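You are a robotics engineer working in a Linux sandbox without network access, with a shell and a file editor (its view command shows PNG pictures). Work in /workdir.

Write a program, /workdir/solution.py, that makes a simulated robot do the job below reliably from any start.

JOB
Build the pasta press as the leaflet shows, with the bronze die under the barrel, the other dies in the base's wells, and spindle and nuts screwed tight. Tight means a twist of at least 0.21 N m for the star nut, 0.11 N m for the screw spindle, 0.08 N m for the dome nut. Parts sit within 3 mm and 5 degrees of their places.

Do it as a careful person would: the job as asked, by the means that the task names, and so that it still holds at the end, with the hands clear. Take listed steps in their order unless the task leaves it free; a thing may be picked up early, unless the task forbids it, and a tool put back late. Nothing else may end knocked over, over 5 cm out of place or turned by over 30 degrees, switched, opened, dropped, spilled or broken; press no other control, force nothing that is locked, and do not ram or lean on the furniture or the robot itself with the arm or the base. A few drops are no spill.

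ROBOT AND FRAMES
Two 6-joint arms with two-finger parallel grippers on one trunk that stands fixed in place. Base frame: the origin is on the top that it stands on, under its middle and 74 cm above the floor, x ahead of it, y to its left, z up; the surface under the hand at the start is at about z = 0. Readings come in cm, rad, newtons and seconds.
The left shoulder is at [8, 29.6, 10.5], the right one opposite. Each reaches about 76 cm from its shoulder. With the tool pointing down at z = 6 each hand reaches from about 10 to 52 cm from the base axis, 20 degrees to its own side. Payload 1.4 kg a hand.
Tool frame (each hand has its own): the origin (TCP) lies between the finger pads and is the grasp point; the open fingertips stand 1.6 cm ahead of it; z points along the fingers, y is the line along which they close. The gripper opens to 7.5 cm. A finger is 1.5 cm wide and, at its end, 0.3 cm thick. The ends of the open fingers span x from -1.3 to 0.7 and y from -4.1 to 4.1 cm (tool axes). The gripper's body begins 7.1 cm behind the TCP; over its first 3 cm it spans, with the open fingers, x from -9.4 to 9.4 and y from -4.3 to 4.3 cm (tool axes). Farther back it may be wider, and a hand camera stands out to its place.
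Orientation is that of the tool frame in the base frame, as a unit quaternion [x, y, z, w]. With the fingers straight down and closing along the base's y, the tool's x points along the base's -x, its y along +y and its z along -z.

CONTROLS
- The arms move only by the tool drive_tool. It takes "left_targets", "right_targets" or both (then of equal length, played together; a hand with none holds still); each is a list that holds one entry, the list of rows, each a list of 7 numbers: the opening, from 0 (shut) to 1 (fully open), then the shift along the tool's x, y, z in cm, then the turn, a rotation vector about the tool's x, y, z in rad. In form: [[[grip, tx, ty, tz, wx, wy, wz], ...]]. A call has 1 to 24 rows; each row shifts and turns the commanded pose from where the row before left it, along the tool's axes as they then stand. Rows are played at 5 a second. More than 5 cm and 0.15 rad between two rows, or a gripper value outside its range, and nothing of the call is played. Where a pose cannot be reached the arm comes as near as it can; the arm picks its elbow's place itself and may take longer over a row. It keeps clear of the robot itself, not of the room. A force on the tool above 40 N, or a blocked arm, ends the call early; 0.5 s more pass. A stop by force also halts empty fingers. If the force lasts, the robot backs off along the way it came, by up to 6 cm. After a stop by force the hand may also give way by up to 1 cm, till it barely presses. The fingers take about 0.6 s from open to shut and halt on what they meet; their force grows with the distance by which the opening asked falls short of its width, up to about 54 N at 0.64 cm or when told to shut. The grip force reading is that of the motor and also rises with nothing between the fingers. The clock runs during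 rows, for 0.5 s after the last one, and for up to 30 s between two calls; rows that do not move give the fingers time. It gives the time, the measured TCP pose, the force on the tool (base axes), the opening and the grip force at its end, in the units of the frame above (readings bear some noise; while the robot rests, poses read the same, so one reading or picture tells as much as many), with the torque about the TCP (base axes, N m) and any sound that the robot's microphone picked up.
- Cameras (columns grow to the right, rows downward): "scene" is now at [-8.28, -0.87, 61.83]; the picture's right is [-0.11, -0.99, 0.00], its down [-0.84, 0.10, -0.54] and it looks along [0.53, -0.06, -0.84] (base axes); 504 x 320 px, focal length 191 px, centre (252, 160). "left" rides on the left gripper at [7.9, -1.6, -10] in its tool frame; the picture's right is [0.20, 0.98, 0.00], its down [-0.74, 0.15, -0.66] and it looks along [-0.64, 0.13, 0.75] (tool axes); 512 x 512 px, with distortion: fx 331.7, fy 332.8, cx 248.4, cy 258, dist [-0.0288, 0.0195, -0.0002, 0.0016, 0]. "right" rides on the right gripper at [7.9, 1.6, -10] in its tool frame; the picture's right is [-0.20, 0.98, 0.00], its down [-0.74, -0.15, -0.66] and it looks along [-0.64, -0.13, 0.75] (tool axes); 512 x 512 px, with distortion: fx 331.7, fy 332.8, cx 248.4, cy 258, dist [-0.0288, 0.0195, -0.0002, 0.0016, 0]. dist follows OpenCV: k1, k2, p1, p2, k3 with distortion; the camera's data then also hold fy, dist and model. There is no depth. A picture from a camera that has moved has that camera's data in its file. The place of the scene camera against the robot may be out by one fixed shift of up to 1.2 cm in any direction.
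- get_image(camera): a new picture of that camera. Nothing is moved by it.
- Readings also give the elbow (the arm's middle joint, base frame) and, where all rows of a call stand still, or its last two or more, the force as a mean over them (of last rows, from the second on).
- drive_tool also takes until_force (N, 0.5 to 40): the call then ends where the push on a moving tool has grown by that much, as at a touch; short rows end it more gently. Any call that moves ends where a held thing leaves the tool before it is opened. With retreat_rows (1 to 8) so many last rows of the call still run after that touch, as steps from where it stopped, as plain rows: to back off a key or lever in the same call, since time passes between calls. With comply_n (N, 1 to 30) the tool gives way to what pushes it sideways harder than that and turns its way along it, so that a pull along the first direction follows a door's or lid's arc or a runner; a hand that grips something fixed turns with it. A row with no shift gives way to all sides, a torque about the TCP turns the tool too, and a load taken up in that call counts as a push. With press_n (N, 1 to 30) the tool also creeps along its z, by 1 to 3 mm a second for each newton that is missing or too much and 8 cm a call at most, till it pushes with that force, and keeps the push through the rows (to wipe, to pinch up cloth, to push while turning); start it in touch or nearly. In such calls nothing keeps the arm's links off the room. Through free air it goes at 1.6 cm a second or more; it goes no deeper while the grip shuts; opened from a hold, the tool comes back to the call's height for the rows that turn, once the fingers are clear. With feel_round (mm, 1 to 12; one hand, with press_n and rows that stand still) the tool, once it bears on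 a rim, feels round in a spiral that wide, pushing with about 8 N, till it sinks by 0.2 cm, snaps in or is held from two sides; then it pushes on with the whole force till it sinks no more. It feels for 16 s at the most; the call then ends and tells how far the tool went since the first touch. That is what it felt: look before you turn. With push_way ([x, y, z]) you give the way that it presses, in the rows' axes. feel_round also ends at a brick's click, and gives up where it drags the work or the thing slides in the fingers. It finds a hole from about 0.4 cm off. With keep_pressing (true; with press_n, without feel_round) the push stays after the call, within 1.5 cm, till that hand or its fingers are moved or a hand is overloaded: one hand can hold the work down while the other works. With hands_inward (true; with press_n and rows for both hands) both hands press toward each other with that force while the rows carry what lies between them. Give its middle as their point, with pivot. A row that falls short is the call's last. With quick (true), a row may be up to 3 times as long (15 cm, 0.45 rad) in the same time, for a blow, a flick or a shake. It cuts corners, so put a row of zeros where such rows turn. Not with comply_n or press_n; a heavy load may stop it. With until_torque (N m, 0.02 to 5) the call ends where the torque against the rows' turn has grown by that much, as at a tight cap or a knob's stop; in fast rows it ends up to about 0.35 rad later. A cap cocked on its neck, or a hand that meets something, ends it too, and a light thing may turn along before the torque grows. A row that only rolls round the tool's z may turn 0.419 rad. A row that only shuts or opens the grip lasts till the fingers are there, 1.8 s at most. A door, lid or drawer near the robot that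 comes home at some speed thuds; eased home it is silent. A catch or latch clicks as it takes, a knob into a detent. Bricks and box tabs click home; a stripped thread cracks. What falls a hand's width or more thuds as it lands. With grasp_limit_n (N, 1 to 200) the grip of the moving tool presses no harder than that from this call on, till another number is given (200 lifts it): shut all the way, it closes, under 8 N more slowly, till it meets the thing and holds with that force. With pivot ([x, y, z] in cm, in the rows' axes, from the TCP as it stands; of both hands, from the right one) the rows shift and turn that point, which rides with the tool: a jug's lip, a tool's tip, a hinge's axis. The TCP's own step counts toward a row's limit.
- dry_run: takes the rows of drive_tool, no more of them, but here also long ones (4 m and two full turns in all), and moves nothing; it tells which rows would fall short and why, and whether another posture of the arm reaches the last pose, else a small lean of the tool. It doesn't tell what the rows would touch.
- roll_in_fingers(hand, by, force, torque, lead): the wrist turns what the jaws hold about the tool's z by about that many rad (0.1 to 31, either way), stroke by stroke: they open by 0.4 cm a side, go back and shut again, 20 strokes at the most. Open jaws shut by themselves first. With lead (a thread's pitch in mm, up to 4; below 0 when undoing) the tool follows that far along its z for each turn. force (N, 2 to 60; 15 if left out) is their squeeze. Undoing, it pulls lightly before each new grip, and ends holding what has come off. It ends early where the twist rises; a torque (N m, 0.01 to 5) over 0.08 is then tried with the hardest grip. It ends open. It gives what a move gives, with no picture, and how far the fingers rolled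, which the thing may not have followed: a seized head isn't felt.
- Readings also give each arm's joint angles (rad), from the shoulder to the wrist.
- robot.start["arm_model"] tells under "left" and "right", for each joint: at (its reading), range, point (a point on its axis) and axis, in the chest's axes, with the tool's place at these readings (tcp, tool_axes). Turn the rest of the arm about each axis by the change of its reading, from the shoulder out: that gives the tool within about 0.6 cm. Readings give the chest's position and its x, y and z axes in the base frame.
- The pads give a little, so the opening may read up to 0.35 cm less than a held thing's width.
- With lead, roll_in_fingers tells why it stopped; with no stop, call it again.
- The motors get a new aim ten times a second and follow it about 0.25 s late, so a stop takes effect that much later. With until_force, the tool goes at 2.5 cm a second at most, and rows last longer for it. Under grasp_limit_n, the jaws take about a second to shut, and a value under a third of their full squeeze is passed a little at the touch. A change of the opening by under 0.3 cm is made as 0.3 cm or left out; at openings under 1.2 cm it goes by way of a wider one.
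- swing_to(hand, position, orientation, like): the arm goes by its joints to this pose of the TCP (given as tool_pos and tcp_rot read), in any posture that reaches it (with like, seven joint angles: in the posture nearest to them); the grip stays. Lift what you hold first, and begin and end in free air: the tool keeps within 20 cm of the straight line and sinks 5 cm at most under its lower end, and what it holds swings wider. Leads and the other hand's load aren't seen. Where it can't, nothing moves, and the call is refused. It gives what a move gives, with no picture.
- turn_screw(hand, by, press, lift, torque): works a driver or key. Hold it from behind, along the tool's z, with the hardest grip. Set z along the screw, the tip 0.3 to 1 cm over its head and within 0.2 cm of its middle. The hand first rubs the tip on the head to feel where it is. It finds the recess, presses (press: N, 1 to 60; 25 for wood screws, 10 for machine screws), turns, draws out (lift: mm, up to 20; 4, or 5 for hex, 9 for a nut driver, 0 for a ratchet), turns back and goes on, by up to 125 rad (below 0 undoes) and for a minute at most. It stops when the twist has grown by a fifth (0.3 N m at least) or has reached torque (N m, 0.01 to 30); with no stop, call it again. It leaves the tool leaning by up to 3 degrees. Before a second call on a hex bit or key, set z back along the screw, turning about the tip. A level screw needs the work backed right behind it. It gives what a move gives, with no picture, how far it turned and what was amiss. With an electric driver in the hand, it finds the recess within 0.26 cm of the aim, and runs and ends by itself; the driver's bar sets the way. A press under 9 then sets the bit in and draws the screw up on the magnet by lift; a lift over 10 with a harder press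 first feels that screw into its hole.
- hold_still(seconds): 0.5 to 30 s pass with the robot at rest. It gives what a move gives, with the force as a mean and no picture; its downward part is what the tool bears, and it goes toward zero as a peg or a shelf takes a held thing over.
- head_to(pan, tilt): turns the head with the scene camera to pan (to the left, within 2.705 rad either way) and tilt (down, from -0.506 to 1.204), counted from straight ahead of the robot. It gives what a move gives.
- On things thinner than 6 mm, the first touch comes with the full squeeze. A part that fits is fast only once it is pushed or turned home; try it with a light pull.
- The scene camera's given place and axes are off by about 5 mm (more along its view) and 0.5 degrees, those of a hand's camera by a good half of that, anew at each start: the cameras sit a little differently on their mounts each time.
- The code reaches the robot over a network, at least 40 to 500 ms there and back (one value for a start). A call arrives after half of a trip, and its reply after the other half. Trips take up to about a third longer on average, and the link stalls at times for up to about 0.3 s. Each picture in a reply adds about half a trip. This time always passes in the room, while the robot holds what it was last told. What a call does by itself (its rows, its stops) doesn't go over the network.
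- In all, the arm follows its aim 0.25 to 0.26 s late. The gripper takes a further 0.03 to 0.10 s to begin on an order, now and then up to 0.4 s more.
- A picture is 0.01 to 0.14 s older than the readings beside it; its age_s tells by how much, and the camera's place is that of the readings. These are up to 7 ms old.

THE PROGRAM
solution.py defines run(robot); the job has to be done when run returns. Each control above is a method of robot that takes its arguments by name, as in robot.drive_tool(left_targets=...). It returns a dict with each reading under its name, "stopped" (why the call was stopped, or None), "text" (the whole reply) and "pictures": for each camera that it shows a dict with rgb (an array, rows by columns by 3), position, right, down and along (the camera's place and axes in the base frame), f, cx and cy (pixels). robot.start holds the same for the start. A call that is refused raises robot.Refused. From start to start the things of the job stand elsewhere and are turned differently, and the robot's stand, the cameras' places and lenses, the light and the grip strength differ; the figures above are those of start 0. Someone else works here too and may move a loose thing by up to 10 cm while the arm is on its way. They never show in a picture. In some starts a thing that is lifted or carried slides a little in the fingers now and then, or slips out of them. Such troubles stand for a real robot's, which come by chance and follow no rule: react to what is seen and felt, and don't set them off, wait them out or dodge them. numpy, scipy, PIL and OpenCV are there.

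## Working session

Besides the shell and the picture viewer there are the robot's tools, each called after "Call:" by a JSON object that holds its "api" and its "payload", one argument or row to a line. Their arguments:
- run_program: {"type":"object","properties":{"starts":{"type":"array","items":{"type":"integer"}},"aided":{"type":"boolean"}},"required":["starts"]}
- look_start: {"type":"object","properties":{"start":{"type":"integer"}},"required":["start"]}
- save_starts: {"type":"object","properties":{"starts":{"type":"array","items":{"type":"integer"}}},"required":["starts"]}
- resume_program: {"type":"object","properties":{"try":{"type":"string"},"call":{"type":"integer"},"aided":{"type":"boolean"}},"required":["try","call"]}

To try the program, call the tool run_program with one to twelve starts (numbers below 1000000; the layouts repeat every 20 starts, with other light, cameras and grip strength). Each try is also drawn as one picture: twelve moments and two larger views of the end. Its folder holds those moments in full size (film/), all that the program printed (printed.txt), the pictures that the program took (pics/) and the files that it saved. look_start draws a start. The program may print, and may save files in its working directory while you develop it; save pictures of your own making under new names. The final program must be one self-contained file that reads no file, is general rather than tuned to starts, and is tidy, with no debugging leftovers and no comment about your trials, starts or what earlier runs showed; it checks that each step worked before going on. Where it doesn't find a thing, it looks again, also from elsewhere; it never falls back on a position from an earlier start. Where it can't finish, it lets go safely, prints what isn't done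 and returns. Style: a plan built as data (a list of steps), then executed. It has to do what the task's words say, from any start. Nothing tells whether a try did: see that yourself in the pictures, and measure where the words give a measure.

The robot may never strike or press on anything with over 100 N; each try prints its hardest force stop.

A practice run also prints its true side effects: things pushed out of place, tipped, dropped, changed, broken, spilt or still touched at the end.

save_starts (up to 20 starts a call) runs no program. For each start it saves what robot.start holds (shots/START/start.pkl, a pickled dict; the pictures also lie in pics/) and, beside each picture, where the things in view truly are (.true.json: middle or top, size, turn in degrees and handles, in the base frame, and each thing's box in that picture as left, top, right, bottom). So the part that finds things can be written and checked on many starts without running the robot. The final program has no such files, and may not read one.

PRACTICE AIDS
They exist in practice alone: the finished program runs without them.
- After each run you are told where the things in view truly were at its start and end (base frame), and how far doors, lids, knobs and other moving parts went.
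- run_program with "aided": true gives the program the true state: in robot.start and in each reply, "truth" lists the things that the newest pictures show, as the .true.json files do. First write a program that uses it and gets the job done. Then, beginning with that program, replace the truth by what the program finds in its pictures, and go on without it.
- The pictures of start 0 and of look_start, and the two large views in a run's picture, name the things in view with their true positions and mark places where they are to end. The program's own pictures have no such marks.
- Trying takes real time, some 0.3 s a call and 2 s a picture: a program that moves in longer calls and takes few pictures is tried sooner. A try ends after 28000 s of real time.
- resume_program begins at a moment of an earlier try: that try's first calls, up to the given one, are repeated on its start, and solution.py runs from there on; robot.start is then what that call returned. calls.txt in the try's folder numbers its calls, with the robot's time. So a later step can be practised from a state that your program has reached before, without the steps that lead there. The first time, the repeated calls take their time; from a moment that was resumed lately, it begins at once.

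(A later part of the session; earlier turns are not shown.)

```bash
cd /workdir && ls -la src dev tmp | head -150
```

```text
dev:
total 200
drwxr-xr-x 4 agent agent  4096 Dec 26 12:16 .
drwxr-xr-x 9 agent agent  4096 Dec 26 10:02 ..
drwxr-xr-x 2 agent agent  4096 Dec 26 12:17 __pycache__
-rw-r--r-- 1 agent agent  2965 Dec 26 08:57 body.py
-rw-r--r-- 1 agent agent  1674 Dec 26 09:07 bundle.py
-rw-r--r-- 1 agent agent    32 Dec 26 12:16 cfg.json
-rw-r--r-- 1 agent agent  1566 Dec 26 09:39 collect.py
-rw-r--r-- 1 agent agent   793 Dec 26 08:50 draw.py
-rw-r--r-- 1 agent agent  2826 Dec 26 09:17 exp_calib.py
-rw-r--r-- 1 agent agent  1254 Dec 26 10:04 exp_fine.py
-rw-r--r-- 1 agent agent  1083 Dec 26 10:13 exp_lag.py
-rw-r--r-- 1 agent agent  2332 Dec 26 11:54 exp_nut.py
-rw-r--r-- 1 agent agent  3575 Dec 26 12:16 exp_sp.py
-rw-r--r-- 1 agent agent  1466 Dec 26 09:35 fake.py
-rw-r--r-- 1 agent agent   651 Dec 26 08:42 harness.py
-rw-r--r-- 1 agent agent  2323 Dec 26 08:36 kin.py
-rw-r--r-- 1 agent agent   769 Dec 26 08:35 kin0.py
drwxr-xr-x 2 agent agent  4096 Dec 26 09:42 layouts
-rw-r--r-- 1 agent agent 87334 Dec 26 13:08 press.py
-rw-r--r-- 1 agent agent  3284 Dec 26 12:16 rig.py
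-rw-r--r-- 1 agent agent   598 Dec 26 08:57 shapes0.py
-rw-r--r-- 1 agent agent  3432 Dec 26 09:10 shapes1.py
-rw-r--r-- 1 agent agent   705 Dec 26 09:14 shapes2.py
-rw-r--r-- 1 agent agent  1171 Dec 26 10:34 steps.py
-rw-r--r-- 1 agent agent  2202 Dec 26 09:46 truth.py
-rw-r--r-- 1 agent agent 12401 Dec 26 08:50 vis.py

src:
total 108
drwxr-xr-x 2 agent agent  4096 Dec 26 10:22 .
drwxr-xr-x 9 agent agent  4096 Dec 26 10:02 ..
-rw-r--r-- 1 agent agent  7600 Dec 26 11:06 10_geometry.py
-rw-r--r-- 1 agent agent  5856 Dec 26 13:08 20_parts.py
-rw-r--r-- 1 agent agent  1883 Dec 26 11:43 25_plan.py
-rw-r--r-- 1 agent agent 14315 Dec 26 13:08 30_vision.py
-rw-r--r-- 1 agent agent  3652 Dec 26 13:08 40_belief.py
-rw-r--r-- 1 agent agent 18220 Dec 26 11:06 50_arm.py
-rw-r--r-- 1 agent agent 17612 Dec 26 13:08 60_world.py
-rw-r--r-- 1 agent agent  6534 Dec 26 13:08 70_planner.py
-rw-r--r-- 1 agent agent 11662 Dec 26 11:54 80_job.py

tmp:
total 5172
drwxr-xr-x 4 agent agent    4096 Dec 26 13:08 .
drwxr-xr-x 9 agent agent    4096 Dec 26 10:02 ..
-rw-r--r-- 1 agent agent 1517624 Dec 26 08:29 a.png
-rw-r--r-- 1 agent agent     579 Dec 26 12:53 a.py
-rw-r--r-- 1 agent agent    1307 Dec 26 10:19 b.py
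-rw-r--r-- 1 agent agent  129187 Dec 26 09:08 best.pkl
-rw-r--r-- 1 agent agent     411 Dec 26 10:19 c.py
-rw-r--r-- 1 agent agent  138286 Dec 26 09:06 cal1.pkl
-rw-r--r-- 1 agent agent     885 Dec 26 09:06 cal1.py
-rw-r--r-- 1 agent agent    1046 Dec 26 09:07 cal2.py
-rw-r--r-- 1 agent agent    3092 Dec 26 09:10 cal3.py
-rw-r--r-- 1 agent agent    3673 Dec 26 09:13 cal4.py
-rw-r--r-- 1 agent agent    1526 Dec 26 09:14 cal5.py
-rw-r--r-- 1 agent agent  171961 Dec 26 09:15 cal5_0.pkl
-rw-r--r-- 1 agent agent  171864 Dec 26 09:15 cal5_1.pkl
-rw-r--r-- 1 agent agent  409337 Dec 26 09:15 cal6.pkl
-rw-r--r-- 1 agent agent     929 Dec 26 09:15 cal6.py
-rw-r--r-- 1 agent agent    3194 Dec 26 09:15 cal7.py
-rw-r--r-- 1 agent agent    1291 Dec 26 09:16 cal8.py
-rw-r--r-- 1 agent agent    1368 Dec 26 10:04 calls.py
-rw-r--r-- 1 agent agent    4457 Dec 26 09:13 camtool.pkl
-rw-r--r-- 1 agent agent    1943 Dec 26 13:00 col.py
-rw-r--r-- 1 agent agent     668 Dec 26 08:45 crop.py
-rw-r--r-- 1 agent agent    2416 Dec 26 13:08 det.py
-rw-r--r-- 1 agent agent     837 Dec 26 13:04 leaf.py
-rw-r--r-- 1 agent agent 1847656 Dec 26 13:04 m0.png
-rw-r--r-- 1 agent agent  750729 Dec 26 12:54 m1.png
-rw-r--r-- 1 agent agent     669 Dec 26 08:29 montage.py
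-rw-r--r-- 1 agent agent    1516 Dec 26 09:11 o1.txt
-rw-r--r-- 1 agent agent    1521 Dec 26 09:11 o2.txt
-rw-r--r-- 1 agent agent     318 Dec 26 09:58 ov.py
-rw-r--r-- 1 agent agent     138 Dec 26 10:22 p1.py
-rw-r--r-- 1 agent agent    1068 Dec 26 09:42 plan.py
-rw-r--r-- 1 agent agent    1113 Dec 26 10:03 plot.py
-rw-r--r-- 1 agent agent     632 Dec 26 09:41 show.py
-rw-r--r-- 1 agent agent     699 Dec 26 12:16 speed.py
drwxr-xr-x 2 agent agent    4096 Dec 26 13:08 src_old
-rw-r--r-- 1 agent agent     831 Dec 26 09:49 t.py
-rw-r--r-- 1 agent agent     860 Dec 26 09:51 t2.py
drwxr-xr-x 4 agent agent    4096 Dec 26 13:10 w
-rw-r--r-- 1 agent agent    1498 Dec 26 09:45 why.py
-rw-r--r-- 1 agent agent     415 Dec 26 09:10 x.pkl
-rw-r--r-- 1 agent agent    1535 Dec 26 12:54 zoom.py
```

```bash
cd /workdir && wc -l src/* && cat src/00* src/10* src/20* src/25*
```

```text
  218 src/10_geometry.py
  102 src/20_parts.py
   41 src/25_plan.py
  272 src/30_vision.py
   98 src/40_belief.py
  349 src/50_arm.py
  333 src/60_world.py
  125 src/70_planner.py
  246 src/80_job.py
 1784 total
"""Builds the pasta press of the leaflet with two arms and their cameras.

Every part is a model of simple solids whose edges are fitted to the pictures.
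One Kalman filter holds the places of the parts and the errors of arms and
cameras. PLAN lists the leaflet's steps; Job carries them out and checks each.
Lengths are in cm and angles in rad, save where a name or text says degrees.
"""
from collections import namedtuple
from dataclasses import dataclass
from functools import cached_property

import cv2
import numpy as np
from scipy.sparse.csgraph import dijkstra
from scipy.spatial import ConvexHull
from scipy.spatial.distance import cdist
from scipy.spatial.transform import Rotation


class Trouble(Exception):
    """Something did not go as it should."""


class Blocked(Trouble):
    """There is no free way for an arm."""


class Halted(Trouble):
    """The robot ended a move early."""


log = print  # DEBUG


# ---------------------------------------------------------------- poses

def rx(angle):
    c, s = np.cos(angle), np.sin(angle)
    return np.array([[1, 0, 0], [0, c, -s], [0, s, c]])


def ry(angle):
    c, s = np.cos(angle), np.sin(angle)
    return np.array([[c, 0, s], [0, 1, 0], [-s, 0, c]])


def rz(angle):
    c, s = np.cos(angle), np.sin(angle)
    return np.array([[c, -s, 0], [s, c, 0], [0, 0, 1]])


def pose(rotation, point):
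    T = np.eye(4)
    T[:3, :3], T[:3, 3] = rotation, point
    return T


def shift(x=0.0, y=0.0, z=0.0):
    return pose(np.eye(3), (x, y, z))


def upright(x=0.0, y=0.0, z=0.0, yaw=0.0):
    return pose(rz(yaw), (x, y, z))


def yaw_of(T):
    return np.arctan2(T[1, 0] - T[0, 1], T[0, 0] + T[1, 1])


def inv(T):
    return pose(T[:3, :3].T, -T[:3, :3].T @ T[:3, 3])


def apply(T, points):
    return np.asarray(points) @ T[:3, :3].T + T[:3, 3]


def norm(vectors):
    return np.sqrt(np.einsum('...i,...i', vectors, vectors))


def skew(vectors):
    """The matrices that take the cross product with these vectors."""
    return np.cross(np.eye(3), np.asarray(vectors)[..., None, :])


def nudge(T, move, pivot):
    """T after a shift and a turn about pivot, both along the world's axes."""
    turn = Rotation.from_rotvec(move[3:]).as_matrix()
    return pose(turn @ T[:3, :3], turn @ (T[:3, 3] - pivot) + pivot + move[:3])


def twist(T):
    """The shift and the rotation vector of a pose."""
    return np.concatenate([T[:3, 3], Rotation.from_matrix(T[:3, :3]).as_rotvec()])


def lever(T, point):
    """Turns a small move along the axes of T into the move of a point that rides with T."""
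    J = np.kron(np.eye(2), T[:3, :3])
    J[:3, 3:] = -skew(point - T[:3, 3]) @ T[:3, :3]
    return J


DOWN = np.diag([-1.0, 1.0, -1.0])


def aim(point, azimuth, tilt):
    """A tool pose whose fingers close on the level and lean forward from straight down (degrees)."""
    return pose(rz(np.radians(azimuth)) @ ry(-np.radians(tilt)) @ DOWN, point)


# ---------------------------------------------------------------- solids

# Upright solids. A box has half-sides a and b; the round forms have an outer
# radius a and an inner radius b. A mark is only a circle drawn on a top face.
Solid = namedtuple('Solid', 'form x y a b z0 z1')


def box(a, b, z0, z1, x=0.0, y=0.0):
    return Solid('box', x, y, a, b, z0, z1)


def tube(radius, z0, z1, bore=0.0, x=0.0, y=0.0, form='tube'):
    return Solid(form, x, y, radius, bore, z0, z1)


def mark(radius, z, x=0.0, y=0.0):
    return Solid('mark', x, y, radius, 0.0, z, z)


def distance(solid, points):
    """Signed distance of points from a solid."""
    x, y, z = points[..., 0] - solid.x, points[..., 1] - solid.y, points[..., 2]
    if solid.form == 'box':
        x, y = np.abs(x) - solid.a, np.abs(y) - solid.b
        side = np.hypot(np.maximum(x, 0), np.maximum(y, 0)) + np.minimum(np.maximum(x, y), 0)
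    else:
        r = np.hypot(x, y)
        side = np.maximum(r - solid.a, solid.b - r) if solid.b else r - solid.a
    end = np.maximum(solid.z0 - z, z - solid.z1)
    return np.hypot(np.maximum(side, 0), np.maximum(end, 0)) + np.minimum(np.maximum(side, end), 0)


class Obstacles:
    """Many upright solids, each given with a pose, whose distances are reckoned at one go."""

    def __init__(self, placed):
        rows = []
        for T, s in placed:
            x, y, z = apply(T, [s.x, s.y, 0])
            sides = (s.a, s.b, 0, -np.inf) if s.form == 'box' else (0, 0, s.a, s.b or -np.inf)
            rows.append((x, y, np.cos(yaw_of(T)), np.sin(yaw_of(T)), *sides, z + s.z0, z + s.z1))
        self.table = np.array(rows, np.float32).T[:, :, None]

    def gaps(self, balls, which=slice(None)):
        """The distance of each solid (rows) from each ball (columns: x, y, z and radius)."""
        x, y, cos, sin, a, b, radius, bore, z0, z1 = self.table[:, which]
        u, v, z, margin = balls.T.astype(np.float32)
        u, v = np.abs(cos * (u - x) + sin * (v - y)) - a, np.abs(cos * (v - y) - sin * (u - x)) - b
        out = np.sqrt(np.maximum(u, 0) ** 2 + np.maximum(v, 0) ** 2)
        side = np.maximum(out - radius + np.minimum(np.maximum(u, v), 0), bore - out)
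        end = np.maximum(z0 - z, z - z1)
        inside = np.minimum(np.maximum(side, end), 0)
        return np.sqrt(np.maximum(side, 0) ** 2 + np.maximum(end, 0) ** 2) + inside - margin


def hides(solid, points, eye, shrink=0.02):
    """Which points a solid hides from an eye."""
    way = eye - points
    way[np.abs(way) < 1e-9] = 1e-9
    start = points - [solid.x, solid.y, 0]

    def slab(axis, low, high):
        s, t = (low - start[:, axis]) / way[:, axis], (high - start[:, axis]) / way[:, axis]
        return np.minimum(s, t), np.maximum(s, t)

    def cylinder(radius):
        a, b = (way[:, :2] ** 2).sum(1), (start[:, :2] * way[:, :2]).sum(1)
        root = np.sqrt(np.maximum(b * b - a * ((start[:, :2] ** 2).sum(1) - radius ** 2), 0))
        return (-b - root) / a, (-b + root) / a

    a, b = solid.a - shrink, solid.b - shrink
    enter, leave = slab(2, solid.z0 + shrink, solid.z1 - shrink)
    for s, t in [(0, 1)] + ([slab(0, -a, a), slab(1, -b, b)] if solid.form == 'box' else [cylinder(a)]):
        enter, leave = np.maximum(enter, s), np.minimum(leave, t)
    if solid.form == 'box' or not solid.b:
        return enter < leave
    s, t = cylinder(solid.b + shrink)
    return (enter < leave) & ((s > enter) | (t < leave))


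def lattice(corners, step):
    """Points over the faces of a block, given by its corners as a 2 x 2 x 2 x 3 array."""
    counts = [int(np.ceil(norm(np.diff(corners, axis=k)).max() / step)) + 1 for k in range(3)]
    grid = np.stack(np.meshgrid(*[np.linspace(0, 1, n) for n in counts]), -1).reshape(-1, 3)
    grid = grid[((grid == 0) | (grid == 1)).any(1)]
    weights = np.stack([1 - grid, grid], 2)
    return np.einsum('ni,nj,nk,ijkc->nc', weights[:, 0], weights[:, 1], weights[:, 2], corners)


def ring(count):
    """Unit vectors evenly round the z axis."""
    angles = np.arange(count) * 2 * np.pi / count
    return np.column_stack([np.cos(angles), np.sin(angles), 0 * angles])


def skin(shape):
    """Points about a centimetre apart over the sides of a shape."""
    points = []
    for s in shape:
        if s.form == 'box':
            corners = [[[[s.x + a, s.y + b, z] for a in (-s.a, s.a)] for b in (-s.b, s.b)] for z in (s.z0, s.z1)]
            points.append(lattice(np.array(corners), 1.5))
        elif s.form != 'mark':
            for z in np.linspace(s.z0, s.z1, 2 + int((s.z1 - s.z0) / 1.5)):
                points.append(ring(4 + int(4 * s.a)) * s.a + [s.x, s.y, z])
    return np.concatenate(points)


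# ---------------------------------------------------------------- the parts

@dataclass(frozen=True, eq=False)
class Kind:
    """A kind of thing. Its frame lies in the middle of its underside."""
    shape: tuple
    fold: int = 0       # how often it repeats in a full turn; 0 if it is round
    colour: str = ''
    width: float = 0.0  # between the fingers
    tips: float = 0.0   # height of the fingertips over its underside, when it is held
    tilts: tuple = ()   # of the tool, in degrees, the best first
    grips: tuple = ((0.0, 0.0, 0.0),)  # x, y and the tool's azimuth in degrees
    lines: tuple = ()   # what shows of it, where its shape only keeps room for it

    @cached_property
    def core(self):
        """Points inside its first solid, at which its colour is read."""
        s = self.shape[0]
        size = [0.75 * s.a, 0.75 * s.b, 0] if s.form == 'box' else (s.a + s.b) / 2
        return ring(12) * size + [s.x, s.y, 0.3 * s.z0 + 0.7 * s.z1]

    @cached_property
    def skin(self):
        return skin(self.shape)

    @cached_property
    def height(self):
        return max(s.z1 for s in self.shape)

    @cached_property
    def radius(self):
        return max(np.hypot(abs(s.x) + s.a, abs(s.y) + s.b) if s.form == 'box' else np.hypot(s.x, s.y) + s.a
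                   for s in self.shape)


BOTH = (1, -1)
ROD, ROD_TOP = 6.2, 21.6
WELL_X, WELL_Y = -7.5, 3.6
DIE = (tube(2.38, 0, 1.33),)
SHEET = ((0, 21, 0), (0, -21, 0), (15.2, -21, 25.8), (15.2, 21, 25.8))  # the corners of the leaning leaflet

# The square root of the light that a colour gives back, against that of the table.
TINTS = {'red': (0.78, 0.26, 0.2), 'brass': (0.78, 0.6, 0.22), 'bronze': (0.78, 0.5, 0.19), 'steel': (0.8, 0.73, 0.65),
         'white': (1.17, 1.18, 1.18), 'black': (0.23, 0.22, 0.2), 'wood': (0.9, 0.73, 0.53)}


def ears(height):
    """The two rounded ends that go over the rods."""
    return tuple(solid for s in BOTH for solid in (tube(1.5, 0, height, y=s * ROD), mark(0.46, height, y=s * ROD)))


KINDS = {
    # The base's frame lies between its rods, with x toward its back.
    'base': Kind((box(7.7, 8.45, 0.35, 1.78, x=-3.0),)
                 + tuple(tube(0.4, 1.78, ROD_TOP - 0.15, y=s * ROD) for s in BOTH)
                 + tuple(tube(2.88, 1.78, 2.2, 2.52, WELL_X, s * WELL_Y) for s in BOTH), 1, 'red'),
    # The rack's frame lies in the middle of its row of pillars.
    'rack': Kind((box(5.7, 10.75, 0.05, 0.8, x=-3.5), tube(1.5, 0.8, 3.8, x=-6.5, y=-5.5),
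                  box(1.75, 0.5, 0.8, 1.6, -6.2, 8.25), box(1.75, 0.5, 0.8, 1.6, -6.2, 2.75)), 1, 'wood'),
    'white die': Kind(DIE, 0, 'white', 4.8, 0.4, (20, 30, 10, 40, 0)),
    'steel die': Kind(DIE, 0, 'steel', 4.8, 0.4, (20, 30, 10, 40, 0)),
    'bronze die': Kind(DIE, 0, 'bronze', 4.8, 0.6, (30, 40, 20, 45, 10, 0)),
    'short pillar': Kind((tube(1.0, 0, 5.5, 0.44),), 0, 'steel', 2.0, 3.8, (62, 60, 58, 35, 20, 5)),
    'long pillar': Kind((tube(1.0, 0, 9.5, 0.44),), 0, 'steel', 2.0, 5.2, (55, 60, 50, 40, 30)),
    # The plate is pinched by the wall of its ring, so that the hand stays in front of the rods.
    'die plate': Kind((tube(3.56, 0, 1.4, 2.47), tube(2.5, 0, 0.85, 2.0))
                      + tuple(box(1.5, 1.6, 0, 1.4, y=s * 4.6) for s in BOTH) + ears(1.4),
                      2, 'red', 1.56, 0.25, (45, 40, 47, 30, 15, 0),
                      tuple((-2.78 * np.sin(np.radians(a)), s * 2.78 * np.cos(np.radians(a)), s * a)
                            for a in (40, 48) for s in BOTH)),
    'barrel': Kind((tube(2.82, 0, 6.2, 2.5),), 0, 'brass', 5.7, 3.2, (45, 50, 55, 35, 20)),
    'piston': Kind((tube(2.38, 0, 1.9), tube(0.85, 1.9, 5.0)), 0, 'white', 1.7, 3.5, (30, 35, 25, 40)),
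    'crosshead': Kind((box(1.5, ROD, 0, 1.6), tube(1.97, 0, 1.6), tube(1.48, 1.6, 2.1, 0.76)) + ears(1.6),
                      2, 'red', 3.9, 0.35, (42, 47, 35, 20, 10, 0),
                      ((0.0, 0.0, 90.0), (0.0, 0.0, 78.0), (0.0, 0.0, 102.0), (0.0, -4.0, 90.0), (0.0, 4.0, 90.0))),
    'washer': Kind((tube(1.17, 0, 0.4, 0.46),), 0, 'brass', 2.4, -0.35, (35, 40, 30, 45)),
    'star nut': Kind((tube(1.33, 0.66, 2.0, 0.43), tube(0.92, 0, 0.66))
                     + tuple(tube(0.53, 0.66, 2.0, x=x, y=y) for y, x, _ in 1.13 * ring(6)),
                     6, 'black', 2.9, 0.55, (35, 40, 30, 45, 20, 10, 0), ((0.0, 0.0, 30.0),)),
    'spindle': Kind((tube(1.6, 5.55, 8.4), tube(0.42, 0, 0.4), tube(0.58, 0.4, 5.55), tube(0.48, 8.4, 10.65),
                     tube(0.3, 10.65, 11.9)), 0, 'steel', 3.2, 5.7, (50, 55, 45, 60)),
    'wheel': Kind((tube(4.5, 0, 0.95, 3.48, form='torus'), tube(1.2, 0, 2.4, 0.5)),
                  0, 'black', 2.4, 1.1, (47, 44, 50, 35, 20, 10)),
    'dome nut': Kind((tube(1.26, 0, 1.1), tube(1.15, 1.1, 2.05, form='dome')),
                     0, 'brass', 2.5, 0.25, (45, 42, 35, 20, 10)),
    'leaflet': Kind(tuple(box(8.5 - 0.95 * k, 21, 3.25 * k, 3.25 * (k + 1), x=8 + 0.95 * k) for k in range(8)), 1, 'white',
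                    lines=tuple(Solid('line', *p, *q) for p, q in zip(SHEET, SHEET[1:] + SHEET[:1]))),
}

ON_TABLE = ('leaflet', 'rack', 'base', 'die plate', 'crosshead', 'wheel', 'barrel', 'piston',
            'white die', 'steel die', 'bronze die', 'star nut', 'star nut', 'dome nut')
# What stands on the rack: kind and place.
RACK = (('long pillar', 0, 8.25, 0.8), ('short pillar', 0, 2.75, 0.8),
        ('long pillar', 0, -2.75, 0.8), ('short pillar', 0, -8.25, 0.8),
        ('washer', -6.2, 8.25, 1.6), ('washer', -6.2, 2.75, 1.6), ('spindle', -6.5, -5.5, 0.8))

# The robot's own fixed parts: the camera's mast and the feet of the arms.
STAND = (tube(5.2, 0, 1.5), tube(2.5, 0, 70)) + tuple(
    solid for s in BOTH for solid in (box(3.7, 10.1, 0, 0.6, 6, s * 30), box(3.7, 3.7, 0, 7, 6, s * 30),
                                      tube(4.8, 7, 14, x=6, y=s * 30)))


# ---------------------------------------------------------------- the leaflet

@dataclass(frozen=True)
class Step:
    part: str
    onto: str           # the thing in whose frame the seat is given
    seat: tuple
    entry: float        # how far above its seat the part meets what guides it
    short: float = 0.0  # how far above its seat it is let go
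    bite: float = 0.0   # how far above its seat its thread takes
    pitch: float = 0.0  # of that thread
    tight: float = 0.0  # the twist that it is to have, N m

    @property
    def heights(self):
        """Heights above the seat at which the hand has to be free."""
        return np.linspace(self.short, self.entry + 1.5, 2 + int(self.entry / 3))


PLAN = [
    Step('white die', 'base', (WELL_X, WELL_Y, 1.8), 0.4, short=0.35),
    Step('steel die', 'base', (WELL_X, -WELL_Y, 1.8), 0.4, short=0.35),
    Step('short pillar', 'base', (0, -ROD, 1.8), 19.8),
    Step('short pillar', 'base', (0, ROD, 1.8), 19.8),
    Step('die plate', 'base', (0, 0, 7.3), 14.3),
    Step('bronze die', 'die plate', (0, 0, 0.85), 0.55, short=0.2),
    Step('barrel', 'base', (0, 0, 8.7), 0.85),
    Step('piston', 'barrel', (0, 0, 0.85), 5.35, short=0.4),
    Step('long pillar', 'base', (0, -ROD, 8.7), 12.9),
    Step('long pillar', 'base', (0, ROD, 8.7), 12.9),
    Step('crosshead', 'base', (0, 0, 18.2), 3.4),
    Step('washer', 'base', (0, -ROD, 19.8), 1.8, short=0.6),
    Step('washer', 'base', (0, ROD, 19.8), 1.8, short=0.6),
    Step('star nut', 'base', (0, -ROD, 20.2), 1.4, bite=0.7, pitch=0.125, tight=0.21),
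    Step('star nut', 'base', (0, ROD, 20.2), 1.4, bite=0.7, pitch=0.125, tight=0.21),
    Step('spindle', 'crosshead', (0, 0, -3.45), 5.55, bite=2.0, pitch=0.3, tight=0.11),
    Step('wheel', 'spindle', (0, 0, 8.4), 3.5),
    Step('dome nut', 'spindle', (0, 0, 10.8), 1.1, bite=0.5, pitch=0.1, tight=0.08),
]cat: 'src/00*': No such file or directory
```

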